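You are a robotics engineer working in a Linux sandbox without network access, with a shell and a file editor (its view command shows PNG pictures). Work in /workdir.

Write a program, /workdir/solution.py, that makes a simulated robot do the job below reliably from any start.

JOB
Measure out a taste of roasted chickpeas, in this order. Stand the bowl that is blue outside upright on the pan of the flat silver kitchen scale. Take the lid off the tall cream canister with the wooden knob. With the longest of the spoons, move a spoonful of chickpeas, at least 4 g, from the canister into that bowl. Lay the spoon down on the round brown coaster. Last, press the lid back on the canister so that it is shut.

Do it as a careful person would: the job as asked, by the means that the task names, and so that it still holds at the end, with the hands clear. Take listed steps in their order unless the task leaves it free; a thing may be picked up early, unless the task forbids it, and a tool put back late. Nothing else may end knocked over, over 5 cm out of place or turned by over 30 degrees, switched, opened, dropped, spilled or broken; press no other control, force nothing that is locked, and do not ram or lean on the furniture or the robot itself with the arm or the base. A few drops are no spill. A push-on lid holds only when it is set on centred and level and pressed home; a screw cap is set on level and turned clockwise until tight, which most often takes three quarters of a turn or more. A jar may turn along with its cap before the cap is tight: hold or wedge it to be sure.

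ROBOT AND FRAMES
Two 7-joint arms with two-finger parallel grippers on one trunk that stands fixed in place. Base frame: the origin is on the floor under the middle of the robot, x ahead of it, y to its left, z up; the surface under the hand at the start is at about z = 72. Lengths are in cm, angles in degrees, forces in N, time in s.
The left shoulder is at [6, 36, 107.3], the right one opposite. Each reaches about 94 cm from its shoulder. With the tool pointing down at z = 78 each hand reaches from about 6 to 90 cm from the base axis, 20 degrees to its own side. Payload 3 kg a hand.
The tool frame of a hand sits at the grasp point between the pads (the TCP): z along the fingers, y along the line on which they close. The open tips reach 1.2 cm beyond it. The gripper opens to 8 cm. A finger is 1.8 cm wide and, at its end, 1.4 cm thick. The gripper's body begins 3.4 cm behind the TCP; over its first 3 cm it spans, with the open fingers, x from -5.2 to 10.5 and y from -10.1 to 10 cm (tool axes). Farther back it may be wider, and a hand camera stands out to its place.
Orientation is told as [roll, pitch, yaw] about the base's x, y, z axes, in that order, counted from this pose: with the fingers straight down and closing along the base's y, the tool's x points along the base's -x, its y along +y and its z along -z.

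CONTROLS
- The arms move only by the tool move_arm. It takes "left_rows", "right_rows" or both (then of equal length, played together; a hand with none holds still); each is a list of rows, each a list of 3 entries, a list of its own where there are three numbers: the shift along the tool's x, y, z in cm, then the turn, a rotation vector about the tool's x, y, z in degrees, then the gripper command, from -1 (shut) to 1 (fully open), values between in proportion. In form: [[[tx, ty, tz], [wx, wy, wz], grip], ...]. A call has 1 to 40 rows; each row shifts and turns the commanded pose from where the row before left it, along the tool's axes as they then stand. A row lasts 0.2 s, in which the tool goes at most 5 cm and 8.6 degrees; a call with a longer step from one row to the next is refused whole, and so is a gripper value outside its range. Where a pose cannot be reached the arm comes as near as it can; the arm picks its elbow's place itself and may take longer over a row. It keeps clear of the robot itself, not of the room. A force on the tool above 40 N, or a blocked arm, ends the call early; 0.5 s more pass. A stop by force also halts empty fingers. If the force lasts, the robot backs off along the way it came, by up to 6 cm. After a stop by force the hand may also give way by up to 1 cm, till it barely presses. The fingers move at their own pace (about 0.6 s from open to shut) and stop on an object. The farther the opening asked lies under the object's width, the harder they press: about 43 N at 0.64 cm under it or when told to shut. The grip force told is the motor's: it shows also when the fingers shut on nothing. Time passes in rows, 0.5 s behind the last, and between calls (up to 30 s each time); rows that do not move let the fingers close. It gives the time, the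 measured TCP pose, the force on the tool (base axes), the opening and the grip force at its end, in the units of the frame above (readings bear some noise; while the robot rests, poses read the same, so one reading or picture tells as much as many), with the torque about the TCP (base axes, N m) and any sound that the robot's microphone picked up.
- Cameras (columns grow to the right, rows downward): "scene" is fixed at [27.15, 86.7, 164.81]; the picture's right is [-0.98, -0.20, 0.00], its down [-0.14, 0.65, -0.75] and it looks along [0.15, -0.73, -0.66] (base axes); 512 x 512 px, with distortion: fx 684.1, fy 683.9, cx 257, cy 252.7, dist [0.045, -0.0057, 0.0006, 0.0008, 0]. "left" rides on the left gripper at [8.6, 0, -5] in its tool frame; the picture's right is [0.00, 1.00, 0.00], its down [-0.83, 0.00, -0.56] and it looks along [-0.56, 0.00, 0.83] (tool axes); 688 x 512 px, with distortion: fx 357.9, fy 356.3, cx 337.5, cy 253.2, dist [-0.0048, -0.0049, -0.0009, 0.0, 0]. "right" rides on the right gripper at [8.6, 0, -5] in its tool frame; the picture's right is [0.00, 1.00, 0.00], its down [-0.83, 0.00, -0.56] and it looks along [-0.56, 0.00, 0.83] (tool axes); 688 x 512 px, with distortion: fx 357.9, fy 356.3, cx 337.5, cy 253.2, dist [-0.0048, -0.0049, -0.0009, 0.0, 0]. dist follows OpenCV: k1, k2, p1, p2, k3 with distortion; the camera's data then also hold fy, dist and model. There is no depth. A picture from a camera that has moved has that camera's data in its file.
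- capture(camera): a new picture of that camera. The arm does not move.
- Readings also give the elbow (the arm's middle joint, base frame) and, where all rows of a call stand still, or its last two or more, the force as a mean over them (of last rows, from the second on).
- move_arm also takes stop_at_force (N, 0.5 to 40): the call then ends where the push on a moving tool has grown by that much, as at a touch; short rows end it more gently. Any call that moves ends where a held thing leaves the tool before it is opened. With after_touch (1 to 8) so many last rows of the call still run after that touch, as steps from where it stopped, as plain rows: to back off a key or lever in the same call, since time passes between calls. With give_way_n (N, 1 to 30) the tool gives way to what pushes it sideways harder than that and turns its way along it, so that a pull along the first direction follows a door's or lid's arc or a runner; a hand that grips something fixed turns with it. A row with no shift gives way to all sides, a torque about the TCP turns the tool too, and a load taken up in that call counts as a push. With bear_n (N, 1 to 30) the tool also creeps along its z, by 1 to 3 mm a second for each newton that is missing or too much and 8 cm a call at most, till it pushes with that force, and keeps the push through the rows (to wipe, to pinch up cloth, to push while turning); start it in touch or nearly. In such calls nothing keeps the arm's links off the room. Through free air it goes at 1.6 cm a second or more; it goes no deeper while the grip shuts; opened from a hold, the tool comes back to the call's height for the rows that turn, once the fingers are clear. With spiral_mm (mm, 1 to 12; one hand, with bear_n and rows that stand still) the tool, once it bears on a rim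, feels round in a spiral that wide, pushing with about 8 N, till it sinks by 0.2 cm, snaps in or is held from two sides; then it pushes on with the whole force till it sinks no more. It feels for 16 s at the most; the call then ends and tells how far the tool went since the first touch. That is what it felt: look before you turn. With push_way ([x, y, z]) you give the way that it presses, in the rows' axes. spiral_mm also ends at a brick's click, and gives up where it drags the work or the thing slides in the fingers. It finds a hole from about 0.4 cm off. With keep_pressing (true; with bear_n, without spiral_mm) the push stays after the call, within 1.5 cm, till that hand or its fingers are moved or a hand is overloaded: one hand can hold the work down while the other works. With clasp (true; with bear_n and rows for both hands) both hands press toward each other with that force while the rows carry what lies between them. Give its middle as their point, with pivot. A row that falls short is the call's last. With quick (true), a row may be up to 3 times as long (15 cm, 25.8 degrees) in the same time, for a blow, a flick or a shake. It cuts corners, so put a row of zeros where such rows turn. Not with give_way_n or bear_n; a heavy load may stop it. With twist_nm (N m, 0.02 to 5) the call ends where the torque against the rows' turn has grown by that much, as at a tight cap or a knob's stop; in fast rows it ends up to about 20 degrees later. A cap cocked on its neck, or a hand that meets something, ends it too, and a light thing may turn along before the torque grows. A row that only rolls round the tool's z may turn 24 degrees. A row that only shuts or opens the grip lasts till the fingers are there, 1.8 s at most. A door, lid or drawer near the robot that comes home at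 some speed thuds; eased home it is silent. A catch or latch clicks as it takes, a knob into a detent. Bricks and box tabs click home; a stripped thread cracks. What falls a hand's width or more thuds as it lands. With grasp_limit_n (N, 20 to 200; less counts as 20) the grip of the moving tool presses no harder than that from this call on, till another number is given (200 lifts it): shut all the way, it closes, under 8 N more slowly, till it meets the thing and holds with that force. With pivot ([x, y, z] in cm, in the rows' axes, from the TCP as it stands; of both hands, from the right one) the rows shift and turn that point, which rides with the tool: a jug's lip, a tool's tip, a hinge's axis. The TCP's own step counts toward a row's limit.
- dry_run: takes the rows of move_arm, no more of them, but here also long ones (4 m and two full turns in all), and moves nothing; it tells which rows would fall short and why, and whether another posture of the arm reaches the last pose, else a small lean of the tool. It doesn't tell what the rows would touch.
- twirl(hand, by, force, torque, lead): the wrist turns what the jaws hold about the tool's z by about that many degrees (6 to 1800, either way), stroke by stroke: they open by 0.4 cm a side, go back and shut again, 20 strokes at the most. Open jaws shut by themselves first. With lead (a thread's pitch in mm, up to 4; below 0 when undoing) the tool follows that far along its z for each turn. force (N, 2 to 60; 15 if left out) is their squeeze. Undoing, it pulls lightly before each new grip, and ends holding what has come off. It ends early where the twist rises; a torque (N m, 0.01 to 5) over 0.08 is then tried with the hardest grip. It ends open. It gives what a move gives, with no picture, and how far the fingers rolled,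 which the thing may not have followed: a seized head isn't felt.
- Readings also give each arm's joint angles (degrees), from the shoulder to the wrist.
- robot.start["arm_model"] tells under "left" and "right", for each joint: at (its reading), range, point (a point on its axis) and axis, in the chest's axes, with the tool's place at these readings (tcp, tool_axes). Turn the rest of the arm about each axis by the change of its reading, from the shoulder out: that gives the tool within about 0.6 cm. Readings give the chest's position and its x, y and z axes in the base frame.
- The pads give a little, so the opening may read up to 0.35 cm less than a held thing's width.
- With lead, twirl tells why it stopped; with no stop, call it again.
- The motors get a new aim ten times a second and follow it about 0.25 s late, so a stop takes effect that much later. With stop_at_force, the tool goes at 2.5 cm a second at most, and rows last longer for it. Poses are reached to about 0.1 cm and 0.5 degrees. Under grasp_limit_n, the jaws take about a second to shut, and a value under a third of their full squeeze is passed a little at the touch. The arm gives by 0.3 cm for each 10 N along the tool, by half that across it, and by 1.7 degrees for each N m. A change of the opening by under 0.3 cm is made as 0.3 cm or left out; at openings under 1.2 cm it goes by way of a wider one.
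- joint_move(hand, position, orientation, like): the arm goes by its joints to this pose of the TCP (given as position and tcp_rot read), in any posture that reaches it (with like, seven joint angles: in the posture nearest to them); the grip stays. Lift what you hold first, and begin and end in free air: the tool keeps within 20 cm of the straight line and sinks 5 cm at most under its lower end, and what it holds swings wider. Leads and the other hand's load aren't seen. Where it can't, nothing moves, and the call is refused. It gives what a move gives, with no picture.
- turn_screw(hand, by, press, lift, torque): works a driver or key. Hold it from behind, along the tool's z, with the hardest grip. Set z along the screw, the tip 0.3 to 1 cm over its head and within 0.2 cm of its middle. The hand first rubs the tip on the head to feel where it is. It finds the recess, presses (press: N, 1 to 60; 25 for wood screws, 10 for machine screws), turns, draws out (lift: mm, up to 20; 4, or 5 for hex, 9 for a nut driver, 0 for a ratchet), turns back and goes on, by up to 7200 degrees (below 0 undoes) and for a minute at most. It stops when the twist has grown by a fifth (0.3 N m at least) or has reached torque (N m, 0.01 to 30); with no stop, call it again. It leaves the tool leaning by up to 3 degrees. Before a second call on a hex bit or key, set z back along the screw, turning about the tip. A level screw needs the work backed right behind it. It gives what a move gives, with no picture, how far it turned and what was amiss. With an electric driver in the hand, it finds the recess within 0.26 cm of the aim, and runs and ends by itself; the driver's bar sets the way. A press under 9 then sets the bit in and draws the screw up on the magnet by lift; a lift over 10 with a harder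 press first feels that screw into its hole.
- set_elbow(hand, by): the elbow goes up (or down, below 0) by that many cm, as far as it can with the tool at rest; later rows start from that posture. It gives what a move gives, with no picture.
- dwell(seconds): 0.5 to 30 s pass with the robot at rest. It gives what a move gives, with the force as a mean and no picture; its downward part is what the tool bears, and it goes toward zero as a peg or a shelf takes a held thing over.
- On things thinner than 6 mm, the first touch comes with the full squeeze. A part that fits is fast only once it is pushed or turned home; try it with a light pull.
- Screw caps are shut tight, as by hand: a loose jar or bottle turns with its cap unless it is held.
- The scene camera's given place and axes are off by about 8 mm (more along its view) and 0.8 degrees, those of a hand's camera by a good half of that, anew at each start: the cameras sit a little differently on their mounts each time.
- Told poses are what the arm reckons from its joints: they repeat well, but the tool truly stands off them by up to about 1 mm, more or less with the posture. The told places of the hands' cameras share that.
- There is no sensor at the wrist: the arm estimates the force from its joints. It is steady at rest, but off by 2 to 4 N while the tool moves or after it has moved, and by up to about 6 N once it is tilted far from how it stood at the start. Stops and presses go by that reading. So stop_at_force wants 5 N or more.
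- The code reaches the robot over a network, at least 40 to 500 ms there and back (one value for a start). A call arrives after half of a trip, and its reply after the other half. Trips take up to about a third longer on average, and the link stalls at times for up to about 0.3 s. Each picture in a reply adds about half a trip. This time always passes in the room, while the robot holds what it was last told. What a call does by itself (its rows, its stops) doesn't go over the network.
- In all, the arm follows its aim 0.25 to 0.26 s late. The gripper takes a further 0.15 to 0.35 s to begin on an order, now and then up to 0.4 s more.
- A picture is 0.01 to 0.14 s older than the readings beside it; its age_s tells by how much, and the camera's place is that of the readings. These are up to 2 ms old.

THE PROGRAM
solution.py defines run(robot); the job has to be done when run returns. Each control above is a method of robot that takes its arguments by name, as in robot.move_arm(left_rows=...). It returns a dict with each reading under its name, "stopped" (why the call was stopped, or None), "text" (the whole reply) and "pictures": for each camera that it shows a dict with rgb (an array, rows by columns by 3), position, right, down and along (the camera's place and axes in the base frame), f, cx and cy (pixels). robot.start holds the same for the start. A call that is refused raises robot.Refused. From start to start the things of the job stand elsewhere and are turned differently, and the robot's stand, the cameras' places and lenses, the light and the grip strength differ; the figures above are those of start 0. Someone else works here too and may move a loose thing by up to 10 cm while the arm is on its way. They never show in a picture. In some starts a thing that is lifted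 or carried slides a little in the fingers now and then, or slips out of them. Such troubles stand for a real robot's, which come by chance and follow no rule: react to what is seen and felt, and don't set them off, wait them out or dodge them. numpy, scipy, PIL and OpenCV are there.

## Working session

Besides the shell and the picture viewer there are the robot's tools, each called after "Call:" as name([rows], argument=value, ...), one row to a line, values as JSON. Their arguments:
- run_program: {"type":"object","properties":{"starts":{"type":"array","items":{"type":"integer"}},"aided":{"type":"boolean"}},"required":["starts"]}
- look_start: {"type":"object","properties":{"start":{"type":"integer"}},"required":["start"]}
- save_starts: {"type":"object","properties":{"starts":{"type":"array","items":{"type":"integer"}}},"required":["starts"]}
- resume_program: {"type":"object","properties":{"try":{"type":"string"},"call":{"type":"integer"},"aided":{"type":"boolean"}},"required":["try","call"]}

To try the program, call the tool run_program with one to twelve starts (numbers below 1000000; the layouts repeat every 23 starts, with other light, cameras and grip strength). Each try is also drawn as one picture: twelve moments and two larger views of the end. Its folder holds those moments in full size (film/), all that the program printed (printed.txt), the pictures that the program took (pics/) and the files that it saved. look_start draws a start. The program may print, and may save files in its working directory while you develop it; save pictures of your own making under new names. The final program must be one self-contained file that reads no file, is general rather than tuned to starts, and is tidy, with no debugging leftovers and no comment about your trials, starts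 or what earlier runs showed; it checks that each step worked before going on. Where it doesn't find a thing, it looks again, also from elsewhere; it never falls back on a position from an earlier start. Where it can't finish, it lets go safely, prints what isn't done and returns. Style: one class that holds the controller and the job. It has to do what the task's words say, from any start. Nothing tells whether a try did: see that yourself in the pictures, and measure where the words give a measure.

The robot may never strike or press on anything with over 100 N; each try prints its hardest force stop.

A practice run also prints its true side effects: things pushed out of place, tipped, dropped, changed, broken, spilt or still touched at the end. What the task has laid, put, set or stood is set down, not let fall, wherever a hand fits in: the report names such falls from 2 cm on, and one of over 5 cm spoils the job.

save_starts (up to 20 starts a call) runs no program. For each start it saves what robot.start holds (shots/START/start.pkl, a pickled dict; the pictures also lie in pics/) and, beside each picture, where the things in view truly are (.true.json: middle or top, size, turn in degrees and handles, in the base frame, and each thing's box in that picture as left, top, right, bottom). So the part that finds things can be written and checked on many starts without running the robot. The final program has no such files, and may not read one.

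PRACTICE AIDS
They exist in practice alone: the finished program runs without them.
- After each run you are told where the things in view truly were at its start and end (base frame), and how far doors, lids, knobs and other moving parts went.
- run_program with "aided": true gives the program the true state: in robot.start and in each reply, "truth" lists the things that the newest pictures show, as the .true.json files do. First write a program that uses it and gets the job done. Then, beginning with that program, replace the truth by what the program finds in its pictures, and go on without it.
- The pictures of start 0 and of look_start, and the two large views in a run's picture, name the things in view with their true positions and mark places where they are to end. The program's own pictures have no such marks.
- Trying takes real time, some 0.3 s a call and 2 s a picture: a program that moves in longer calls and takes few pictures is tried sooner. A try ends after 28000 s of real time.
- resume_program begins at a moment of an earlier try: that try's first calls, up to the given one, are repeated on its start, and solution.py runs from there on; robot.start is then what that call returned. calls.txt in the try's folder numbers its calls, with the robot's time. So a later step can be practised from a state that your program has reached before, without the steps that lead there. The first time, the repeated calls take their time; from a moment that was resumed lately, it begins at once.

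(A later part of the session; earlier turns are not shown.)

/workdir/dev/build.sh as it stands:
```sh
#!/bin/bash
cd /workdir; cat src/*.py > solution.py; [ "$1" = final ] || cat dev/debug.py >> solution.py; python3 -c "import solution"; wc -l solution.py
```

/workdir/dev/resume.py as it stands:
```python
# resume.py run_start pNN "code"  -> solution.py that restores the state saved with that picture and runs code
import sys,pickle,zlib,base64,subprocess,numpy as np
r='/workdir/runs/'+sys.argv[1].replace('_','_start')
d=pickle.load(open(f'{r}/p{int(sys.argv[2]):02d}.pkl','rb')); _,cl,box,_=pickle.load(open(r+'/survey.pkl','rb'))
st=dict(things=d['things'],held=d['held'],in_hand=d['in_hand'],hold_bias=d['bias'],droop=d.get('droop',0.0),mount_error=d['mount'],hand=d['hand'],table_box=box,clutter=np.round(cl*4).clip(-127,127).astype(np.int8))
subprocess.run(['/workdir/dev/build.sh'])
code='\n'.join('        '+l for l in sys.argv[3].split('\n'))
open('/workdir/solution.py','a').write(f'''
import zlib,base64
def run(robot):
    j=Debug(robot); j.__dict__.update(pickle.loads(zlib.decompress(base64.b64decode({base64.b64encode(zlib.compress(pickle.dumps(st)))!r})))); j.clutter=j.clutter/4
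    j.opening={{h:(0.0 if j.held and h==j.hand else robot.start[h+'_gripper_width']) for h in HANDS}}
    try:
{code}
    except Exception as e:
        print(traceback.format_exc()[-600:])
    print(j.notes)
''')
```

```bash
cd /workdir; cat dev/sim.py dev/stress.py dev/griptest.sh dev/debug.py dev/sub.py; diff -r /tmp/src_032 src
```

```text
# kinematic mock: plans every layout with true poses, reports margins
from vt import *
K=pickle.load(open('clutter.pkl','rb'))
SC={s:tuple(np.round(tpose(truth(s),'scale')[:2,3])) for s in range(23)}
def clutter(s):
    o=min(K,key=lambda o:np.abs(np.subtract(SC[o],SC[s])).sum()); d=np.round(np.subtract(SC[s],SC[o])/CELL).astype(int)
    return ndimage.shift(K[o],(*d,0),order=0,mode='nearest')
class Mock(TasteJob):
    def __init__(s,n):
        super().__init__(Fake(n)); T=truth(n); s.things={k:tpose(T,k) for k in NAMES}; s.clutter=clutter(n); s.out=[]; s.rows=0; s.reading=dict(s.reading)
        s.tools={h:s.stance(h,*SURVEY[-1]) for h in HANDS}; s.worst=9
        p=np.vstack([place(q,BODY[k]) for k,q in s.things.items()]); p=p[p[:,2]<74,:2]; s.table_box=p.min(0),p.max(0)
    def tool(s,hand=None): return s.tools[hand or s.hand]
    def send(s,paths,**o):
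        for h,p in paths.items():
            for a,b in zip([s.tools[h],*p],p):
                d=inv(a)@b; assert np.linalg.norm(d[:3,3])<5 and np.linalg.norm(rotvec(d))<8.6,(d[:3,3],rotvec(d))
            s.roll=max(getattr(s,'roll',0),np.abs(s.posture(h,np.array(p)).roll).max() if s.laden else 0); s.worst=min(s.worst,s.arm_room(h,np.array(p)).min()); s.tools[h]=p[-1]; s.rows+=len(p)+4
            if s.held in('bowl',): s.high=max(getattr(s,'high',0),max((q@s.in_hand)[2,3] for q in p)-72)
        if s.held: s.things[s.held]=s.tool()@s.in_hand
        s.last_sound='snap'
    def look(s,*a,**k): return True
    def survey(s): pass
    def plan_drag(s):
        r0=s.any_spoon_grip(CARRY_GRIPS); rm=s.room(r0[0],(s.things['spoon']@r0[1])[None],LOW_THINGS)[0]
        r=super().plan_drag(); s.things['spoon']=r[2]@s.things['spoon']; print(f'drag{rm:.1f}'); return r
    def in_reach(s,p): return True
    def check_hold(s): pass
    def fill_depth(s,*a): return float(os.environ.get('FILL',5))
    def weigh(s):
        for _ in s.lookouts(place(s.things['scale']@DISPLAY,(-4,0,0)),(26,)): s.g=getattr(s,'g',300)+9; return s.g
    def grasp(s,name):
        s.held=name; s.in_hand=inv(s.tool())@s.things[name]; g=inv(s.in_hand)
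        s.out.append(f"{s.hand[0]}:{name}{s.room(s.hand,s.tool()[None],('coaster',))[0]:.1f}"+(f"(s{g[0,3]+9.45:.1f} b{180-tilt(g):.0f})" if name=='spoon' else '')); return True
    def best_heading(s,t,path=np.eye(4)[None],ignore=()):
        r=super().best_heading(t,path,ignore); x=f"h{heading(r):.0f}/{s.room(s.hand,s.holding(r@path),ignore).min():.1f}"
        if s.out[-1]!=x: s.out.append(x)
        return r
    def free_place(s,*a):
        r=super().free_place(*a); s.out.append(f"put({r[0,3]:.0f},{r[1,3]:.0f})c{s.clearance(place(r,BODY[s.held])).min():.1f}"); s.spot=r; return r
    def set_down(s,pose,*a):
        n=s.held; super().set_down(pose,*a); s.things[n]=pose
if __name__=='__main__':
  for n in map(int,sys.argv[1:]) if sys.argv[1:] else range(23):
    m=Mock(n); t0=time.time()
    try: m.run()
    except RuntimeError as e: m.out.append('FAIL '+str(e))
    print(n,' '.join(m.out),f'| {m.rows/5:.0f}s cpu{time.time()-t0:.0f} arm{m.worst:.1f} hi{m.high:.1f} roll{m.roll:.0f}')
from sim import *
import io,contextlib,collections,traceback
class S(Mock):
    def __init__(s,n,seed):
        super().__init__(n); s.rng=np.random.default_rng(seed); r=s.rng; s.bad=[]; s.fillv=r.uniform(4,5.2)
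        s.droop=r.choice([0,0,5,12,20,30]); s.what=r.choice(['spoon','spoon','bowl','canister','coaster','none']); n=s.what
        if n!='none':
            for _ in range(200):
                a,d=r.uniform(0,6.3),r.uniform(4,10); p=shift(d*np.cos(a),d*np.sin(a))@s.things[n]@turn(z=r.uniform(-25,25))
                pts=place(p,BODY[n])
                if s.clearance(pts,(n,'lid') if n=='canister' else (n,)).min()>1.0 and pts[:,0].min()>s.table_box[0][0]-3: break
            else: p=s.things[n]
            s.things[n]=p
            if n=='canister': s.things['lid']=shift(z=LID_SEAT)@p
    def fill_depth(s,*a): return s.fillv
    def check_hold(s):
        if s.held=='spoon' and s.laden and s.droop:
            s.in_hand=swing(0,-s.droop)@s.in_hand; s.things['spoon']=s.tool()@s.in_hand; s.out.append(f'droop{s.droop}'); s.droop=0
    def send(s,paths,**o):
        for h,p in paths.items():
            P=np.array([s.tools[h],*p]); W=s.posture(h,P); fn=[f.name for f in traceback.extract_stack()]
            st=71.95-np.linalg.norm(W.wrist-SHOULDER[h],axis=-1)
            tag='/'.join(f for f in fn if f in('scoop','pour','take','hover','put_aside','lookouts','park','set_down','descend','rise'))
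            if st.min()<-1: s.bad.append(f'reach{st.min():.0f}:{tag}')
            sh=min(np.linalg.norm((q-S)[:,:2],axis=1).min() for q in (W.wrist,P[:,:3,3]-WRIST_BACK*P[:,:3,2]) for S in SHOULDER.values())
            if sh<19: s.bad.append(f'shoulder{sh:.0f}:{tag}')
            j=np.abs(np.diff(W.twist)); k=(j>200)&(W.bend[1:]>15)
            if k.any(): s.bad.append(f'stop:{tag}')
            if 'travel' in fn:
                c=s.hand_room(h,P[1:],('spoon',) if not s.held else (),s.load())
                if c.min()<min(0,c[0]-0.1,c[-1]-0.1): s.bad.append(f'hit{c.min():.1f}:{tag}')
        super().send(paths,**o)
    def unwind(s): pass
if __name__=='__main__':
  cnt=collections.Counter()
  for seed in range(int(sys.argv[1]),int(sys.argv[2])):
    m=S(seed%23,seed); f=io.StringIO()
    with contextlib.redirect_stdout(f): m.run()
    t=f.getvalue().strip().split('\n'); ok=t[-1].startswith('Done'); cnt[ok]+=1
    if len(t)>1 or m.bad or len(sys.argv)>3: print(seed,seed%23,m.what,sorted(set(t[:-1])),t[-1][:25],sorted(set(m.bad)),' '.join(m.out)[-200:] if not ok or len(sys.argv)>3 else '',flush=True)
  print(cnt)
#!/bin/bash
# griptest.sh run_start pNN fill "grips"
python3 /workdir/dev/resume.py $1 $2 "j.fill=$3; j.empty_grams=333
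for g in [$4]:
    SCOOP_GRIPS[:]=handle_grip(*g); j.spoonfuls=0
    try:
        j.take_spoon(True); h0=j.in_hand; w=j.reading[j.hand+'_gripper_width']
        j.scoop(); h1=j.in_hand; out=[]
        base=levelled(j.things['spoon'],TABLE); base[:2,3]=j.things['canister'][:2,3]
        for k in range(0):
            j.check_hold(); out.append(round(rotvec(j.in_hand@inv(h0))[1])); j.lead_spoon(base@tip_path(CANISTER_HEIGHT,(2.5,-4,-8)),0.5,3.0)
        j.check_hold(); print(g,j.hand,w,round(rotvec(h1@inv(h0))[1]),out,'p',j.n,flush=True)
        j.lead_spoon(base@tip_path(CANISTER_HEIGHT,(2,0.3,30),(3,2,60),(2.5,-4,-8)),0.8,5.0); j.laden=False; j.check_hold()
    except RuntimeError as e:
        print(g,e,flush=True); j.attempt(lambda: j.recover(str(e)))"


# ---- development harness (not part of the final program)
import pickle, time, traceback, json
NAMES={'bowl':'rinsing bowl','scale':'kitchen scale','coaster':'coaster','canister':'chickpea canister','lid':'lid','spoon':'spoon'}
class Spy:
    def __init__(s, robot): s.r=robot; s.start=robot.start; s.Refused=robot.Refused; s.truth={}; s.calls=0; s.fresh={}
    def __getattr__(s, name):
        def call(**kw):
            d=getattr(s.r,name)(**kw); s.calls+=1; s.last=d
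            if d.get('truth') is not None and d.get('pictures'):
                s.fresh={t['name']:t for t in d['truth']}; s.truth.update(s.fresh)
            return d
        return call
class Debug(TasteJob):
    def __init__(s, robot):
        super().__init__(Spy(robot)); s.log=open('log.txt','w'); s.n=0; s.notes=[]
    def say(s,*a): print(f"[{s.robot.calls} {s.reading['clock']:.0f}s]",*a,file=s.log,flush=True)
    def err(s,name):
        t=s.robot.fresh.get(NAMES[name])
        if not t: return ''
        c=place(s.things[name],(0,0,{'bowl':3.4,'scale':.9,'coaster':.3,'canister':6.75,'lid':2.2,'spoon':.9}[name]))
        return f"err={(c-t['centre']).round(2).tolist()} tilt={tilt(s.things[name]):.0f}/{t.get('tilt')}"+(f" yaw={wrap(heading(s.things[name])-t['yaw']):.0f}" if name=='spoon' else '')
    def snap(s,hand):
        v=super().snap(hand); s.n+=1; p=v['picture']
        pickle.dump({'pic':p,'truth':list(s.robot.fresh.values()),'read':{k:x for k,x in s.reading.items() if k not in('pictures','text','truth')},'things':dict(s.things),'held':s.held,'in_hand':s.in_hand,'bias':s.hold_bias,'droop':s.droop,'mount':s.mount_error,'hand':hand},open(f'p{s.n:02d}.pkl','wb'))
        return v
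    drop_at=None
    def send(s,paths,**o):
        if s.held=='spoon' and s.drop_at is not None:
            h=s.hand; k=s.drop_at; s.drop_at-=len(paths[h])
            if s.drop_at<0:
                s.drop_at=None; rows=s.rows({h:paths[h][:k+1]})[h+'_rows']+[[[0,0,0],[0,0,0],0]]*3
                s.reading=s.robot.move_arm(**{h+'_rows':rows}); s.say('DROP',place(inv(s.things['canister'])@s.tool()@s.in_hand,(9.45,0,1.4)).round(1)); return s.stay(4)
        try: super().send(paths,**o)
        finally:
            h=list(paths)[0]; r=s.reading; d=inv(paths[h][-1])@s.tool(h)
            s.say(' mv',h[0],len(paths[h]),o or '',r[h+'_position'],f"d={np.linalg.norm(d[:3,3]):.2f}/{np.linalg.norm(rotvec(d)):.1f}",'F',r[h+'_wrist_force'],'w',r[h+'_gripper_width'],'q',np.round(r[h+'_joint angles']).astype(int).tolist(),f"tw={s.posture(h,s.tool(h)).twist:.0f}",r.get('heard') or '',(r['stopped'] or '').replace('stopped in ','')[:70])
    def fit(s,view,name,*a,**k):
        r=super().fit(view,name,*a,**k); s.fits.append(f'{r[1]:.2f}/{len(r[2])}'); return r
    fits=[]
    def look(s,name,*a,**k):
        s.fits=[]; old=s.things[name]; r=super().look(name,*a,**k)
        s.say('look',f'p{s.n:02d}',name,r is not None,s.fits if len(s.fits)<6 else s.fits[:1]+sorted(s.fits[1:])[-3:],f'moved={apart(old,s.things[name]):.2f}',s.err(name))
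        if apart(old,s.things[name])>1.5: s.notes.append(f'{name} moved {apart(old,s.things[name]):.0f}@{s.robot.calls}')
        return r
    def grasp(s,name):
        s.fits=[]; r=super().grasp(name); s.say('grasp',f'p{s.n:02d}',name,r,s.fits,s.err(name),'in_hand',s.in_hand[:3,3].round(2),'bias',s.hold_bias[:3,3].round(2),rotvec(s.hold_bias).round(1)); return r
    def check_hold(s):
        s.fits=[]; old=s.in_hand; name=s.held; r=super().check_hold(); d=s.in_hand@inv(old)
        s.say('hold',f'p{s.n:02d}',name,[s.fits[0],max(s.fits[1:])],d[:3,3].round(2),rotvec(d).round(1),s.err(name)); return r
    def spoon_is_upturned(s):
        s.fits=[]; r=super().spoon_is_upturned(); s.say('UPTURNED',f'p{s.n:02d}',r,s.fits,s.err('spoon')); s.notes.append(f'upturned {r}'); return r
    def plan_drag(s):
        r=super().plan_drag(); s.say('DRAG',r[0],(inv(s.things['spoon'])@r[1])[:3,3].round(1),r[2][:2,3].round(1)); s.notes.append('drag'); return r
    def triangulate(s,views,name,pose,fr):
        s.fits=[]; r,q=super().triangulate(views,name,pose,fr); old=s.things[name]; s.things[name]=r; s.say('TRI',f'p{s.n:02d}',s.fits[-3:],s.err(name),'roll',round(np.degrees(np.arctan2(r[2,1],r[2,2])))); s.things[name]=old
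        if 'leaning' not in s.notes[-1:]: s.notes.append('leaning')
        return r,q
    def in_reach(s,path):
        r=super().in_reach(path)
        if not r: s.say('NOREACH',path[0][:3,3].round(0),attitude(path[0]).round(0),s.robot.last.get('text')[:200])
        return r
    def fill_depth(s,view):
        r=super().fill_depth(view); s.say('fill',f'p{s.n:02d}',round(r,1)); s.notes.append(f'fill {r:.1f}'); return r
    def read_display(s,view):
        r=super().read_display(view); s.say('display',f'p{s.n:02d}',r); s.notes.append(r); return r
    def recover(s,t):
        s.say('RECOVER',traceback.format_stack()[-2][:0]); return super().recover(t)
    def attempt(s,step):
        s.say('STEP',step.__name__)
        def wrapped():
            try: step()
            except Exception as e: s.say('ERROR',e,[f'{f.name}:{f.lineno}' for f in traceback.extract_tb(e.__traceback__)][1:]); raise
        r=super().attempt(wrapped)
        if step.__name__=='survey':
            s.say(' '.join(f"{n}{(p[:2,3]-s.robot.truth[NAMES[n]]['centre'][:2]).round(2)}" for n,p in s.things.items() if NAMES[n] in s.robot.truth))
            pickle.dump((s.things,s.clutter,s.table_box,s.mount_error),open('survey.pkl','wb'))
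        return r
def run(robot):
    job=Debug(robot)
    try: job.run()
    except Exception as e:
        job.say(traceback.format_exc()); print('CRASH',repr(e)[:150])
    print(job.notes)
def sub(p,*pairs):
    p='/workdir/'+p; s=open(p).read()
    for a,b in pairs:
        assert a in s,a
        s=s.replace(a,b)
    open(p,'w').write(s)
def between(p,a,b):
    s=open('/workdir/'+p).read(); i=s.index(a); return s[i:s.index(b,i)]
diff -r /tmp/src_032/a_head.py src/a_head.py
195c195,196
< # How far a pose's six coordinates may be off: on a level base, on top of that when askew, and in the fingers.
---
> # How far a pose's six coordinates may be off: on a level base, on top of that when askew, as the fingers
> # shut, and in the fingers.
198a200
> SHOVED = {"bowl": (2, 2, 0.4, 0, 0, 0), "lid": (2, 2, 0.4, 0, 0, 0), "spoon": (0.1, 2, 0.2, 0, 0, 10)}
202c204
< SWINGS = {"bowl": [(0, 0), (-5, 0), (5, 0)], "lid": [(0, 0)], "spoon": [(0, angle) for angle in range(8, -33, -4)]}
---
> SWINGS = {"bowl": [(0, 0), (-5, 0), (5, 0)], "lid": [(0, 0)], "spoon": [(0, angle) for angle in range(8, -57, -4)]}
218c220
< HOVER, GUARD_N, LEAST_ROOM, DIG, LEAN_LIMITS = 13.0, 7.0, 0.4, 2.3, (-17.0, 35.0)
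---
> HOVER, GUARD_N, LEAST_ROOM, DIG = 13.0, 7.0, 0.4, 2.3
diff -r /tmp/src_032/b_motion.py src/b_motion.py
18c18
<         self.fill = 5.0
---
>         self.fill, self.droop = 5.0, 0.0
diff -r /tmp/src_032/e_job.py src/e_job.py
206c206
<             pose, support, _ = self.fit(view, name, known, FREEDOM[name] + UPWARD)
---
>             pose, support, _ = self.fit(view, name, known, SHOVED[name])
209c209
<                 self.held, self.in_hand = name, inv(self.tool()) @ pose
---
>                 self.held, self.in_hand, self.droop = name, inv(self.tool()) @ pose, 0.0
223c223
<         """See whether the held thing has swung or slid in the fingers, and allow for that."""
---
>         """See whether the held thing has swung or slid in the fingers and allow for that; gives the angle."""
227,228c227,228
<         view, slide = self.snap(self.hand), np.array(SLIDE[self.held])
<         expected = self.in_hand @ inv(self.hold_bias)
---
>         view, slide, before = self.snap(self.hand), np.array(SLIDE[self.held]), self.in_hand
>         expected = before @ inv(self.hold_bias)
234a235,237
>         swung = rotvec(self.in_hand @ inv(before))[1]
>         self.droop += swung * (self.held == "spoon")
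>         return abs(swung)
237,243c240,241
<         """The tool's pose in the held thing's frame as that is laid down.
< 
<         A spoon that droops far is pressed back up by its base, so that the hand stays off the table.
<         """
<         grip = inv(self.in_hand)
<         lean = np.degrees(np.arctan2(grip[2, 0], -grip[2, 2])) * (self.held == "spoon")
<         return grip @ swing(0, np.clip(lean, *LEAN_LIMITS) - lean)
---
>         """The tool's pose in the held thing's frame as that is laid down; its base presses a drooping spoon back."""
>         return inv(self.in_hand) @ swing(0, self.droop)
345c343
<                 self.hand, free, self.in_hand = free, self.hand, inv(goal) @ spoon
---
>                 self.hand, free, self.in_hand, self.droop = free, self.hand, inv(goal) @ spoon, 0.0
377c375
<         self.held, self.in_hand, self.hold_bias = "spoon", inv(self.tool()) @ spoon, np.eye(4)
---
>         self.held, self.in_hand, self.hold_bias, self.droop = "spoon", inv(self.tool()) @ spoon, np.eye(4), 0.0
426c424
<         """Dig a spoonful out of the canister and hold it level over the rim."""
---
>         """Dig a spoonful out of the canister, and level it over the rim till its weight swings it no further."""
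438,439c436,440
<         self.check_hold()
<         self.lead_spoon(path[-1:], 0.5, 3.0)
---
>         for _ in range(5):
>             swung = self.check_hold()
>             self.lead_spoon(path[-1:], 0.5, 3.0)
>             if swung < 5:
>                 break
```

```bash
cd /workdir; ls runs/036_start142 runs/036_start142/film; cat runs/036_start142/printed.txt; grep -n -i -E "hold|ERROR|grasp|RECOVER" runs/036_start142/log.txt | cut -c1-200 | head -80
```

```text
runs/036_start142:
calls.txt
film
film.png
log.txt
p01.pkl
p02.pkl
p03.pkl
p04.pkl
p05.pkl
p06.pkl
p07.pkl
p08.pkl
p09.pkl
p10.pkl
p100.pkl
p101.pkl
p102.pkl
p103.pkl
p104.pkl
p105.pkl
p106.pkl
p107.pkl
p108.pkl
p109.pkl
p11.pkl
p12.pkl
p13.pkl
p14.pkl
p15.pkl
p16.pkl
p17.pkl
p18.pkl
p19.pkl
p20.pkl
p21.pkl
p22.pkl
p23.pkl
p24.pkl
p25.pkl
p26.pkl
p27.pkl
p28.pkl
p29.pkl
p30.pkl
p31.pkl
p32.pkl
p33.pkl
p34.pkl
p35.pkl
p36.pkl
p37.pkl
p38.pkl
p39.pkl
p40.pkl
p41.pkl
p42.pkl
p43.pkl
p44.pkl
p45.pkl
p46.pkl
p47.pkl
p48.pkl
p49.pkl
p50.pkl
p51.pkl
p52.pkl
p53.pkl
p54.pkl
p55.pkl
p56.pkl
p57.pkl
p58.pkl
p59.pkl
p60.pkl
p61.pkl
p62.pkl
p63.pkl
p64.pkl
p65.pkl
p66.pkl
p67.pkl
p68.pkl
p69.pkl
p70.pkl
p71.pkl
p72.pkl
p73.pkl
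p74.pkl
p75.pkl
p76.pkl
p77.pkl
p78.pkl
p79.pkl
p80.pkl
p81.pkl
p82.pkl
p83.pkl
p84.pkl
p85.pkl
p86.pkl
p87.pkl
p88.pkl
p89.pkl
p90.pkl
p91.pkl
p92.pkl
p93.pkl
p94.pkl
p95.pkl
p96.pkl
p97.pkl
p98.pkl
p99.pkl
pics
printed.txt
solution.py

runs/036_start142/film:
00_97s.png
01_119s.png
02_148s.png
03_179s.png
04_216s.png
05_258s.png
06_312s.png
07_369s.png
08_437s.png
09_515s.png
10_608s.png
11_681s.png
(6.2, 22) right 0.93 -9 [] p 9
(5, 20) right 1.02 -59 [] p 24
(6.2, 30) right 0.96 -3 [] p 36
(6.6, 26) right 0.93 -4 [] p 47
(5.5, 33) right 0.99 -49 [] p 60
(6.2, 22) right 0.96 -4 [] p 71
(5, 20) right 0.99 -45 [] p 84
(6.2, 30) right 0.93 -42 [] p 97
(6.6, 26) right 0.93 -2 [] p 108
[]
9:[9 111s] grasp p03 spoon True ['0.98/166', '0.97/165'] err=[-0.02, -0.17, 0.0] tilt=0/1 yaw=-2 in_hand [2.41 0.17 2.68] bias [0.03 0.01 0.12] [ 0.  -1.1 -0.1]
11:[11 112s] hold p04 spoon ['0.80/136', '0.97/160'] [-0.04 -0.07  0.05] [-0.   0.8  0.2] err=[0.03, -0.27, 0.02] tilt=1/1 yaw=-0
13:[14 119s] hold p05 spoon ['0.54/91', '0.95/160'] [0.07 0.14 0.03] [ 0.  -1.3  0.1] err=[-0.27, -0.22, -0.11] tilt=6/7 yaw=0
20:[21 137s] hold p07 spoon ['0.75/126', '0.90/173'] [0.16 0.09 0.11] [-0.  -7.8 -0.1] err=[-0.27, -0.21, -0.1] tilt=1/4 yaw=0
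22:[23 139s] hold p08 spoon ['0.88/168', '0.91/169'] [ 0. -0.  0.] [-0. -0.  0.] err=[-0.31, -0.24, -0.13] tilt=8/10 yaw=0
24:[25 141s] hold p09 spoon ['0.92/174', '0.90/171'] [ 0. -0.  0.] [-0. -0.  0.] err=[-0.27, -0.26, -0.14] tilt=8/10 yaw=0
26:[27 148s] hold p10 spoon ['0.72/139', '0.97/170'] [-0.1  -0.07 -0.02] [-0.   3.3  0.2] err=[-0.35, -0.28, -0.0] tilt=11/10 yaw=-0
28:[29 152s] hold p11 spoon ['0.98/172', '0.99/175'] [ 0. -0.  0.] [ 0. -0. -0.] err=[-0.18, -0.41, 0.04] tilt=5/8 yaw=-0
41:[42 173s] grasp p15 spoon True ['0.97/176', '0.98/191'] err=[-0.11, -0.05, 0.0] tilt=0/3 yaw=-0 in_hand [3.82 0.3  3.01] bias [0.01 0.   0.56] [-0.1 -6.   0. ]
43:[44 174s] hold p16 spoon ['0.97/189', '0.99/192'] [-0.  0. -0.] [ 0. -0. -0.] err=[-0.07, -0.39, 0.03] tilt=0/3 yaw=1
45:[47 179s] hold p17 spoon ['0.89/170', '0.95/184'] [-0.  0. -0.] [ 0. -0. -0.] err=[-0.29, -0.17, 0.31] tilt=8/7 yaw=0
52:[54 197s] hold p19 spoon ['0.68/130', '0.93/181'] [ 0.2  -0.    0.24] [  0.  -20.5   0.2] err=[-0.26, -0.3, 0.5] tilt=13/18 yaw=-0
54:[56 200s] hold p20 spoon ['0.58/115', '0.89/156'] [0.06 0.02 0.2 ] [ -0.  -17.8  -0.1] err=[-0.38, -0.12, 0.59] tilt=10/18 yaw=-0
56:[58 203s] hold p21 spoon ['0.59/106', '0.90/133'] [ 0.29 -0.    0.16] [ -0.1 -11.7  -0.8] err=[-0.42, -0.03, 0.47] tilt=4/9 yaw=1
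58:[60 206s] hold p22 spoon ['0.69/103', '0.92/115'] [ 0.13 -0.01  0.12] [-0.  -9.  -0.4] err=[-0.47, 0.01, 0.54] tilt=1/7 yaw=0
60:[62 208s] hold p23 spoon ['0.85/105', '0.88/108'] [ 0. -0. -0.] [-0. -0. -0.] err=[-0.45, 0.02, 0.54] tilt=8/4 yaw=-0
62:[64 209s] hold p24 spoon ['0.85/105', '0.89/111'] [ 0. -0. -0.] [-0. -0. -0.] err=[-0.45, 0.02, 0.52] tilt=8/4 yaw=-0
64:[66 216s] hold p25 spoon ['0.79/99', '0.83/101'] [ 0. -0. -0.] [-0. -0. -0.] err=[-0.49, 0.06, 0.49] tilt=8/4 yaw=-0
66:[68 221s] hold p26 spoon ['0.90/111', '0.89/111'] [ 0. -0. -0.] [-0. -0. -0.] err=[0.22, -0.61, 0.54] tilt=59/65 yaw=-2
86:[88 260s] grasp p31 spoon True ['0.96/180', '0.96/178'] err=[-0.06, -0.03, 0.0] tilt=0/4 yaw=0 in_hand [2.04 0.43 3.  ] bias [ 0.03 -0.03  0.1 ] [-0.2 -0.8  0.3]
88:[90 262s] hold p32 spoon ['0.87/161', '0.96/176'] [-0.05  0.01  0.02] [0.  0.2 0.1] err=[-0.21, -0.35, 0.02] tilt=0/4 yaw=-0
90:[93 266s] hold p33 spoon ['0.85/159', '0.92/171'] [ 0. -0. -0.] [ 0. -0.  0.] err=[-0.31, -0.19, -0.07] tilt=8/9 yaw=-0
97:[100 284s] hold p35 spoon ['0.80/149', '0.89/172'] [0.11 0.02 0.06] [ 0.  -3.4  0.1] err=[-0.36, -0.28, -0.07] tilt=5/6 yaw=-0
99:[102 286s] hold p36 spoon ['0.82/164', '0.82/166'] [ 0.  0. -0.] [ 0. -0. -0.] err=[-0.36, -0.27, -0.05] tilt=8/9 yaw=0
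101:[104 293s] hold p37 spoon ['0.91/175', '0.90/171'] [ 0.  0. -0.] [ 0. -0. -0.] err=[-0.35, -0.22, -0.01] tilt=8/9 yaw=0
103:[106 298s] hold p38 spoon ['0.94/181', '0.97/186'] [ 0.  0. -0.] [ 0. -0. -0.] err=[-0.2, -0.43, 0.02] tilt=3/5 yaw=-0
116:[119 318s] grasp p42 spoon True ['0.90/146', '0.86/139'] err=[-0.06, -0.11, 0.0] tilt=0/5 yaw=-2 in_hand [1.91 0.4  2.68] bias [0.01 0.01 0.07] [ 0.  -0.5 -0.1]
118:[121 320s] hold p43 spoon ['0.88/142', '0.91/148'] [-0. -0.  0.] [-0. -0.  0.] err=[-0.28, -0.4, -0.04] tilt=0/5 yaw=0
120:[124 324s] hold p44 spoon ['0.91/147', '0.95/153'] [-0. -0.  0.] [-0. -0.  0.] err=[-0.45, -0.15, 0.0] tilt=8/10 yaw=1
127:[131 342s] hold p46 spoon ['0.71/119', '0.87/99'] [ 0.07 -0.09  0.06] [ 0.  -3.7  1.3] err=[-0.3, -0.24, -0.19] tilt=5/8 yaw=-0
129:[133 344s] hold p47 spoon ['0.74/136', '0.85/155'] [ 0.06 -0.05  0.05] [-0.   0.3  0.1] err=[-0.24, -0.29, -0.08] tilt=8/10 yaw=-0
131:[135 351s] hold p48 spoon ['0.85/153', '0.88/152'] [0. 0. 0.] [ 0. -0. -0.] err=[-0.23, -0.28, -0.0] tilt=8/10 yaw=-1
133:[137 355s] hold p49 spoon ['0.80/147', '0.92/157'] [-0.21 -0.03  0.03] [ 0.   2.3 -0.2] err=[-0.23, -0.33, -0.09] tilt=1/5 yaw=-1
146:[150 376s] grasp p53 spoon True ['0.99/201', '0.98/201'] err=[-0.14, -0.07, 0.0] tilt=0/3 yaw=-2 in_hand [2.4  0.29 3.48] bias [0.02 0.   0.08] [-0.  -0.7 -0. ]
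148:[152 377s] hold p54 spoon ['0.95/194', '0.95/199'] [0. 0. 0.] [-0.  0.  0.] err=[-0.25, -0.33, 0.06] tilt=0/3 yaw=-1
150:[155 381s] hold p55 spoon ['0.92/190', '0.95/190'] [0. 0. 0.] [-0.  0.  0.] err=[-0.33, -0.16, 0.0] tilt=8/9 yaw=-0
157:[162 399s] hold p57 spoon ['0.58/118', '0.84/153'] [ 0.32 -0.01  0.37] [ -0.5 -28.1  -2. ] err=[-0.28, -0.18, 0.09] tilt=20/20 yaw=0
159:[164 403s] hold p58 spoon ['0.43/80', '0.86/85'] [0.17 0.02 0.27] [  0.1 -21.1   0.3] err=[-0.48, -0.1, 0.1] tilt=13/14 yaw=-0
161:[166 406s] hold p59 spoon ['0.86/111', '0.86/109'] [-0.  0.  0.] [ 0. -0. -0.] err=[-0.45, -0.13, 0.07] tilt=8/10 yaw=-0
163:[168 408s] hold p60 spoon ['0.85/108', '0.79/103'] [-0.  0.  0.] [ 0. -0. -0.] err=[-0.46, -0.13, 0.02] tilt=8/10 yaw=-0
165:[170 414s] hold p61 spoon ['0.79/102', '0.83/109'] [-0.  0.  0.] [ 0. -0. -0.] err=[-0.52, -0.04, -0.06] tilt=8/11 yaw=-0
167:[172 419s] hold p62 spoon ['0.83/106', '0.84/110'] [-0.  0.  0.] [ 0. -0. -0.] err=[-0.14, -0.35, 0.28] tilt=49/49 yaw=-2
181:[186 447s] grasp p66 spoon True ['0.97/162', '0.97/160'] err=[-0.07, -0.16, 0.0] tilt=0/4 yaw=-1 in_hand [2.43 0.3  2.64] bias [0.03 0.01 0.13] [-0.  -1.1 -0. ]
183:[188 449s] hold p67 spoon ['0.90/147', '0.99/172'] [-0.03 -0.02  0.06] [ 0.   0.5 -0.1] err=[-0.24, -0.34, -0.06] tilt=0/4 yaw=0
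185:[191 453s] hold p68 spoon ['0.91/150', '0.96/164'] [0. 0. 0.] [-0. -0. -0.] err=[-0.35, -0.15, -0.06] tilt=8/9 yaw=0
192:[198 472s] hold p70 spoon ['0.77/131', '0.88/108'] [0.12 0.03 0.11] [ 0.  -4.2  0.6] err=[-0.29, -0.2, 0.05] tilt=4/4 yaw=-0
194:[200 473s] hold p71 spoon ['0.86/156', '0.86/158'] [ 0. -0.  0.] [-0. -0.  0.] err=[-0.31, -0.22, -0.03] tilt=8/7 yaw=0
196:[202 480s] hold p72 spoon ['0.91/159', '0.92/167'] [ 0. -0.  0.] [-0. -0.  0.] err=[-0.29, -0.19, 0.02] tilt=8/7 yaw=0
198:[204 484s] hold p73 spoon ['0.99/177', '0.99/177'] [ 0. -0.  0.] [-0. -0.  0.] err=[-0.13, -0.38, 0.04] tilt=4/7 yaw=-0
211:[217 505s] grasp p77 spoon True ['1.00/179', '1.00/181'] err=[-0.08, -0.13, 0.0] tilt=0/2 yaw=-1 in_hand [3.77 0.28 3.01] bias [0.03 0.01 0.49] [-0.  -5.  -0.2]
213:[219 506s] hold p78 spoon ['0.98/178', '0.98/183'] [-0.  0.  0.] [-0.  0.  0.] err=[-0.02, -0.35, -0.02] tilt=0/2 yaw=1
215:[222 511s] hold p79 spoon ['0.86/157', '0.97/179'] [0.12 0.02 0.05] [-0.  -2.   0.3] err=[-0.15, -0.38, -0.09] tilt=6/8 yaw=-0
222:[229 529s] hold p81 spoon ['0.67/126', '0.94/181'] [ 0.29 -0.06  0.23] [  0.2 -18.8   1.3] err=[-0.24, -0.41, 0.33] tilt=11/14 yaw=-0
224:[231 532s] hold p82 spoon ['0.56/107', '0.91/162'] [0.25 0.03 0.25] [ -0.2 -19.9  -1.2] err=[-0.26, -0.31, 0.39] tilt=12/15 yaw=-0
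226:[233 535s] hold p83 spoon ['0.53/93', '0.72/121'] [ 0.04 -0.    0.05] [ 0.  -4.8  0. ] err=[-0.26, -0.26, 0.37] tilt=3/3 yaw=0
228:[235 537s] hold p84 spoon ['0.73/119', '0.72/120'] [0. 0. 0.] [ 0. -0.  0.] err=[-0.32, -0.18, 0.45] tilt=8/4 yaw=-0
230:[237 544s] hold p85 spoon ['0.65/106', '0.82/130'] [0.16 0.01 0.07] [ 0.  -4.1  0.1] err=[-0.28, -0.32, 0.43] tilt=4/3 yaw=-0
232:[239 549s] hold p86 spoon ['0.83/126', '0.92/142'] [ 0.01 -0.02  0.03] [-0.  -0.1 -0.6] err=[0.27, -0.64, 0.32] tilt=50/53 yaw=1
246:[253 578s] grasp p90 spoon True ['0.87/158', '0.83/150'] err=[-0.09, -0.1, 0.0] tilt=0/1 yaw=-1 in_hand [2.07 0.31 3.08] bias [0.03 0.01 0.1 ] [ 0.  -0.6 -0. ]
248:[255 579s] hold p91 spoon ['0.83/149', '0.91/173'] [-0.03 -0.06  0.02] [0.  0.4 0.7] err=[-0.18, -0.34, -0.0] tilt=0/1 yaw=-0
250:[258 584s] hold p92 spoon ['0.96/181', '0.95/178'] [0. 0. 0.] [ 0.  0. -0.] err=[-0.3, -0.19, 0.01] tilt=8/8 yaw=-0
257:[265 602s] hold p94 spoon ['0.51/101', '0.89/156'] [0.23 0.04 0.4 ] [  0.1 -29.4   0.6] err=[-0.3, -0.17, 0.13] tilt=21/22 yaw=0
259:[267 605s] hold p95 spoon ['0.46/77', '0.72/102'] [ 0.27 -0.01  0.2 ] [ -0.1 -13.   -0.8] err=[-0.38, -0.18, 0.07] tilt=5/3 yaw=0
261:[269 608s] hold p96 spoon ['0.80/112', '0.78/113'] [-0.  0.  0.] [-0. -0. -0.] err=[-0.34, -0.12, -0.05] tilt=8/10 yaw=-0
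263:[271 609s] hold p97 spoon ['0.73/102', '0.79/113'] [-0.  0.  0.] [-0. -0. -0.] err=[-0.35, -0.15, 0.02] tilt=8/11 yaw=0
265:[273 616s] hold p98 spoon ['0.64/89', '0.74/108'] [0.07 0.02 0.02] [-0.   1.  -0.3] err=[-0.31, -0.19, 0.15] tilt=9/11 yaw=0
267:[275 621s] hold p99 spoon ['0.85/124', '0.92/134'] [ 0.04 -0.02  0.04] [-0.  -0.5 -0.4] err=[0.05, -0.41, 0.2] tilt=42/40 yaw=1
281:[289 648s] grasp p103 spoon True ['0.91/149', '0.80/129'] err=[-0.12, -0.11, 0.0] tilt=0/4 yaw=-1 in_hand [1.91 0.35 2.67] bias [0.01 0.03 0.07] [ 0.1 -0.4 -0.2]
283:[291 650s] hold p104 spoon ['0.82/133', '0.90/146'] [-0.03 -0.03  0.09] [-0.   0.8  0.1] err=[-0.2, -0.36, 0.02] tilt=1/4 yaw=0
285:[294 654s] hold p105 spoon ['0.93/151', '0.98/157'] [-0. -0.  0.] [0. 0. 0.] err=[-0.32, -0.15, -0.02] tilt=8/9 yaw=0
292:[301 673s] hold p107 spoon ['0.74/123', '0.87/113'] [ 0.07 -0.06  0.09] [-0.  -1.8  1.1] err=[-0.33, -0.17, -0.08] tilt=6/7 yaw=-0
294:[303 674s] hold p108 spoon ['0.89/149', '0.88/146'] [ 0. -0.  0.] [-0.  0.  0.] err=[-0.28, -0.26, -0.08] tilt=8/9 yaw=-1
296:[305 681s] hold p109 spoon ['0.81/135', '0.88/144'] [ 0. -0.  0.] [-0.  0.  0.] err=[-0.28, -0.2, -0.15] tilt=8/9 yaw=-1
```

```bash
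cd /workdir; cat dev/t42.py dev/t44.py dev/ends.py dev/lg.sh dev/resume.py; nproc; df -h /workdir | tail -1
```

```text
import glob,re
for f in sorted(glob.glob('/workdir/runs/*/log.txt')):
    run=f.split('/')[-2]
    if int(run[:3])<14 or run[:3] in('027','028','029','031','034'): continue
    L=open(f).read().split('\n'); g=None; w=None
    for i,l in enumerate(L):
        if ' grasp ' in l and 'spoon True' in l:
            g=re.search(r'in_hand \[([^\]]*)\]',l).group(1).split(); w=re.search(r' w (\S+)',L[i-1]).group(1); h=L[i-1].split()[3]
        if ' hold ' in l and 'spoon' in l and i and "stop_at_force': 10" in L[i-1] and g:
            a=float(re.findall(r'\[([^\]]*)\]',l)[3].split()[1])
            gr=next((m.split()[-1] for m in L[i:] if ' display ' in m and 'nan' not in m),'0')
            print(f"{float(g[0]):5.2f} {float(g[2]):5.2f} w={w} {h} swing={a:6.1f} g={float(gr)-333:.0f} {run}"); g=None
from vt import *
def dense(path,n=6):
    out=[]
    for a,b in zip(path,path[1:]):
        ta,tb=place(a,SPOON_TIP[:3,3]),place(b,SPOON_TIP[:3,3]); pa,pb=(np.degrees(np.arctan2(p[0,2],p[0,0])) for p in (a,b))
        for s in np.linspace(0,1,n): out.append(shift(*(ta*(1-s)+tb*s))@turn(y=pa*(1-s)+pb*s)@inv(SPOON_TIP))
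    return np.array(out)
FING=np.vstack([block((-0.9,0.9),(0.4,1.8),(-1.5,1.2),0.3),block((-0.9,0.9),(-1.8,-0.4),(-1.5,1.2),0.3),block((-1.2,1.2),(-3.3,3.3),(-3.4,-2),0.6),block((-2.8,2.8),(-10.2,10.2),(-10.4,-3.4),0.8),block((-5.2,-5.2),(-3,3),(-7,-3.4),0.8),block((-5.2,10.5),(-1.7,1.7),(-7,-3.4),0.5)])
def gap(P,prof):
    r=np.hypot(P[...,0],P[...,1]); z=P[...,2]
    return np.min([np.hypot(r-a,z-b).min() for a,b in prof])
can=[(5.2,z) for z in np.arange(0,13.6,0.25)]; bowl=[(7.55,6.8),(7.3,5.6),(6.8,4.2)]
print('grip  canister(depth 6.9,7.3,7.8) bowl | model room canister, bowl')
v=V(); v.clutter=np.full((80,100,30),50.)
for f in (5,5.5,6.2,6.8,7.5,8.2):
    for l in (8,14,20,26,33):
        g=handle_grip(f,l)
        c=[gap(place(dense(scoop_path(d))@g,FING),can) for d in (6.9,7.3,7.8)]
        b=gap(place(dense(POUR)@g,FING),bowl)
        v.things={'canister':shift(60,0,72)}; mc=v.clearance(place(v.things['canister']@scoop_path(7.3)[2:]@g,HAND)).min()
        v.things={'bowl':shift(60,0,72)}; mb=v.clearance(place(v.things['bowl']@POUR@g,HAND)).min()
        print((f,l),np.round(c,1),round(b,1),'|',round(mc,1),round(mb,1))
import sys,glob,cv2,numpy as np
ims=[]
for d in sorted(glob.glob(f'/workdir/runs/{sys.argv[1]}_start*'))[int(sys.argv[2]):int(sys.argv[3])]:
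    sc=cv2.imread(sorted(glob.glob(d+'/film/*.png'))[-1])[170:420,20:400]; P=sorted(glob.glob(d+'/pics/*.png'))
    row=[cv2.resize(sc,(456,300),interpolation=cv2.INTER_CUBIC)]
    row.append(cv2.resize(cv2.imread(P[-1]),(403,300),interpolation=cv2.INTER_AREA))
    f=cv2.imread(d+'/film.png')[600:,690:1230]; row.append(cv2.resize(f,(405,300),interpolation=cv2.INTER_AREA))
    im=np.hstack(row); cv2.putText(im,d.split('_')[-1],(5,15),0,0.6,(0,255,255),2); ims.append(im)
cv2.imwrite(sys.argv[4],np.vstack(ims))
#!/bin/bash
# lg.sh run_start from to [width]
awk -v a=$2 -v b=$3 '{n=substr($1,2)+0; if(n>=a&&n<=b)print}' /workdir/runs/${1/_/_start}/log.txt | tr -d ",'" | sed -E 's/q \[[-0-9 ]*\] tw=[-0-9]*//; s/\{stop_at_force: ([0-9.]*)\}/S\1/; s/the force on the tool changed.*/FORCE/; s/  +/ /g' | cut -c1-${4:-150}
# resume.py run_start pNN "code"  -> solution.py that restores the state saved with that picture and runs code
import sys,pickle,zlib,base64,subprocess,numpy as np
r='/workdir/runs/'+sys.argv[1].replace('_','_start')
d=pickle.load(open(f'{r}/p{int(sys.argv[2]):02d}.pkl','rb')); _,cl,box,_=pickle.load(open(r+'/survey.pkl','rb'))
st=dict(things=d['things'],held=d['held'],in_hand=d['in_hand'],hold_bias=d['bias'],droop=d.get('droop',0.0),mount_error=d['mount'],hand=d['hand'],table_box=box,clutter=np.round(cl*4).clip(-127,127).astype(np.int8))
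subprocess.run(['/workdir/dev/build.sh'])
code='\n'.join('        '+l for l in sys.argv[3].split('\n'))
open('/workdir/solution.py','a').write(f'''
import zlib,base64
def run(robot):
    j=Debug(robot); j.__dict__.update(pickle.loads(zlib.decompress(base64.b64decode({base64.b64encode(zlib.compress(pickle.dumps(st)))!r})))); j.clutter=j.clutter/4
    j.opening={{h:(0.0 if j.held and h==j.hand else robot.start[h+'_gripper_width']) for h in HANDS}}
    try:
{code}
    except Exception as e:
        print(traceback.format_exc()[-600:])
    print(j.notes)
''')
2
/dev/vda        252G  6.6G   75G   9% /
```

```bash
cd /workdir/dev; python3 t42.py | sort -n | awk '{print}' | cut -c1-70 | awk '{k=($1>4?"4.3":($1>3.45?"5.0":($1>2.75?"5.5":"6.2"))); print k,$0}' | sort | column -c 200 | head -90
```

```text
bash: column: command not found
```

View /workdir/runs/036_start142/film.png

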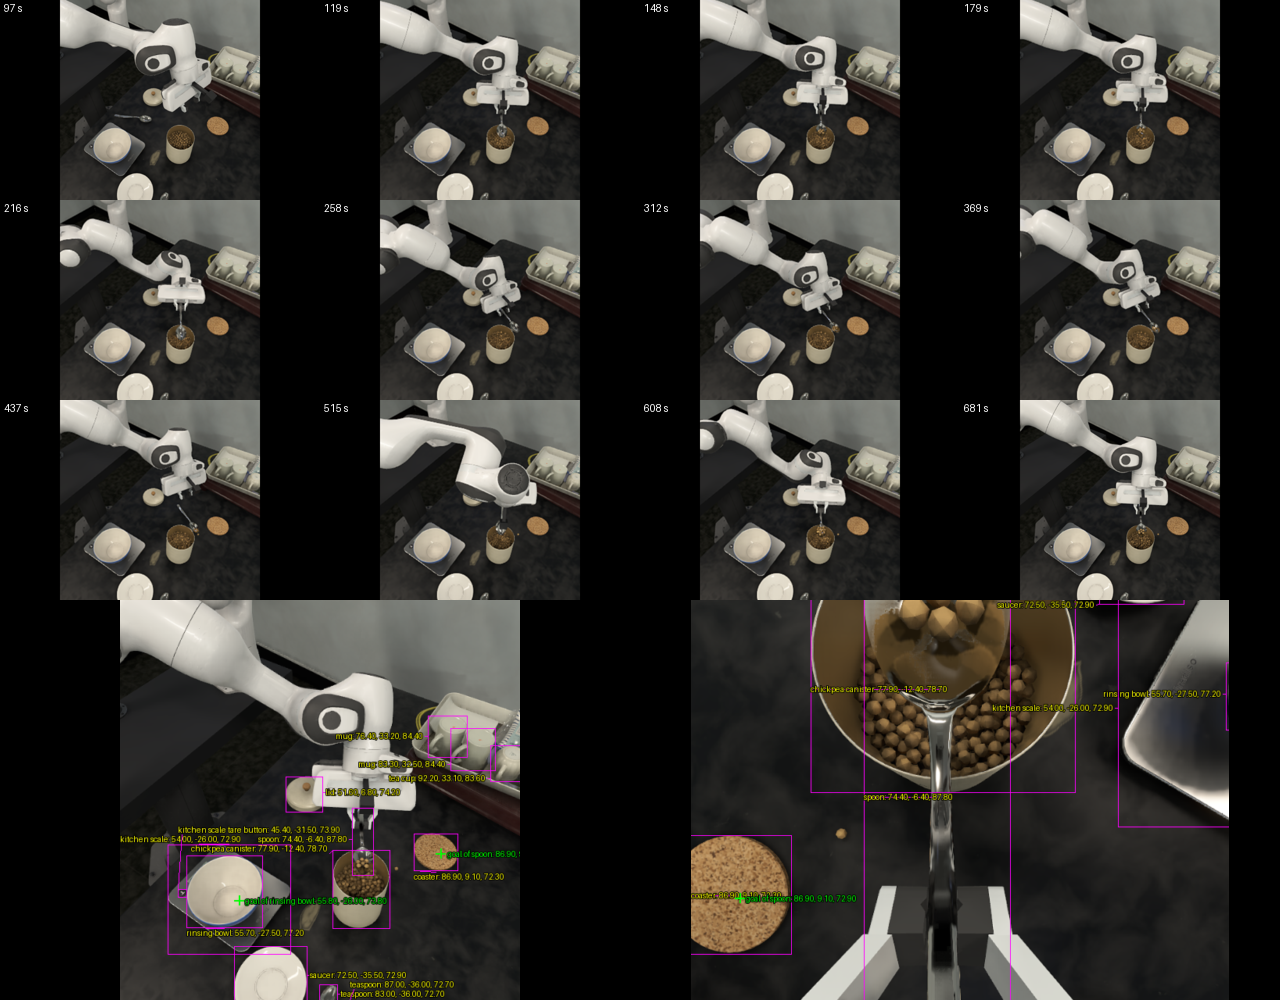

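```bash
cd /workdir/dev; python3 t42.py | sort -n | sed 's/_start/_/' | paste - - - | cut -c1-160 | head -60
```

```text
 1.41  1.93 w=0.84 r swing=  -0.0 g=-333 035_142	 1.91  2.67 w=0.93 r swing=  -1.8 g=-333 036_142	 1.91  2.68 w=0.93 r swing=  -3.7 g=-333 036_142
 2.04  3.00 w=0.96 r swing=  -3.4 g=-333 036_142	 2.07  3.08 w=0.93 r swing= -29.4 g=-333 036_142	 2.40  3.48 w=0.99 r swing= -28.1 g=-333 036_142
 2.41  2.68 w=0.93 r swing=  -7.8 g=-333 036_142	 2.41  3.57 w=0.96 r swing=  -9.9 g=12 017_73	 2.43  2.64 w=0.96 r swing=  -4.2 g=-333 036_142
 2.43  3.52 w=0.96 l swing= -30.7 g=8 025_116	 2.50  3.59 w=0.91 l swing= -30.1 g=13 017_70	 2.53  3.56 w=0.99 r swing= -28.2 g=25 033_142
 2.55  3.55 w=0.95 l swing= -10.0 g=8 015_48	 2.57  3.58 w=0.97 r swing=  -7.4 g=9 025_119	 2.61  3.70 w=0.91 r swing=   3.9 g=0 015_50
 3.56  3.00 w=0.96 r swing=   3.3 g=10 025_110	 3.56  3.02 w=0.99 l swing= -21.4 g=11 033_141	 3.58  2.98 w=0.98 r swing=   0.0 g=10 033_144
 3.60  3.00 w=0.99 r swing= -10.6 g=11 015_66	 3.60  3.05 w=0.97 l swing=  -9.4 g=10 017_72	 3.63  3.00 w=0.97 l swing=   0.1 g=11 033_126
 3.64  3.10 w=0.96 l swing=   0.0 g=13 033_134	 3.64  3.10 w=0.98 r swing=  -7.4 g=13 025_112	 3.65  2.96 w=0.95 l swing=  -2.6 g=8 019_70
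 3.65  2.96 w=1.0 r swing=  -3.0 g=10 033_138	 3.65  3.01 w=0.99 r swing=  -6.6 g=7 033_135	 3.65  3.02 w=0.97 r swing=  -0.0 g=11 025_120
 3.66  3.01 w=0.96 l swing=  -0.0 g=7 016_68	 3.67  2.98 w=0.99 l swing=  -0.4 g=12 033_137	 3.67  3.01 w=0.97 l swing=  -0.8 g=19 018_72
 3.67  3.04 w=0.98 l swing=  -2.1 g=10 025_111	 3.67  3.06 w=0.95 l swing=  -7.7 g=10 017_76	 3.68  3.06 w=0.96 l swing=  -3.1 g=14 025_118
 3.69  3.02 w=0.99 r swing=  -3.5 g=9 017_89	 3.69  3.09 w=0.99 r swing=  -0.0 g=12 033_136	 3.70  3.02 w=0.96 r swing=  -1.6 g=8 025_121
 3.71  3.03 w=0.97 l swing=   0.5 g=13 025_114	 3.71  3.08 w=1.0 r swing= -15.1 g=8 025_117	 3.71  3.10 w=0.98 r swing= -12.9 g=10 017_71
 3.73  3.04 w=1.01 r swing= -17.9 g=-333 025_113	 3.75  3.10 w=0.99 r swing=  -0.2 g=7 015_63	 3.76  3.08 w=0.99 r swing=  -7.8 g=13 017_74
 3.77  3.01 w=0.99 r swing= -18.8 g=-333 036_142	 3.77  3.05 w=0.97 r swing=  -0.0 g=10 015_60	 3.77  3.08 w=0.97 r swing=  -3.2 g=12 015_67
 3.78  3.13 w=0.95 l swing=   0.0 g=16 033_139	 3.82  3.01 w=1.02 r swing= -20.5 g=-333 036_142	 3.83  3.06 w=0.99 r swing= -22.1 g=6 033_143
 3.89  3.05 w=0.97 r swing=  -0.5 g=12 033_140	 3.89  3.06 w=0.95 r swing=  -0.0 g=12 022_70	 3.90  3.11 w=0.93 l swing=  -0.0 g=6 015_68
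 3.92  2.56 w=0.99 r swing= -20.6 g=-333 035_142	 3.93  3.10 w=0.99 r swing=  -2.4 g=10 017_75	 3.96  3.11 w=1.02 r swing=  -4.6 g=-333 035_142
 4.28  2.08 w=1.02 r swing= -20.2 g=-333 035_142	 4.72  2.89 w=1.02 r swing=  -1.8 g=5 025_115	 4.77  2.90 w=1.02 r swing=  -0.0 g=8 015_69
 6.66  3.37 w=1.05 r swing=  -0.0 g=-333 035_142	 7.38  2.48 w=1.05 r swing=  -8.9 g=-333 035_142	 7.94  3.21 w=1.05 r swing=  -0.0 g=-333 035_142
```

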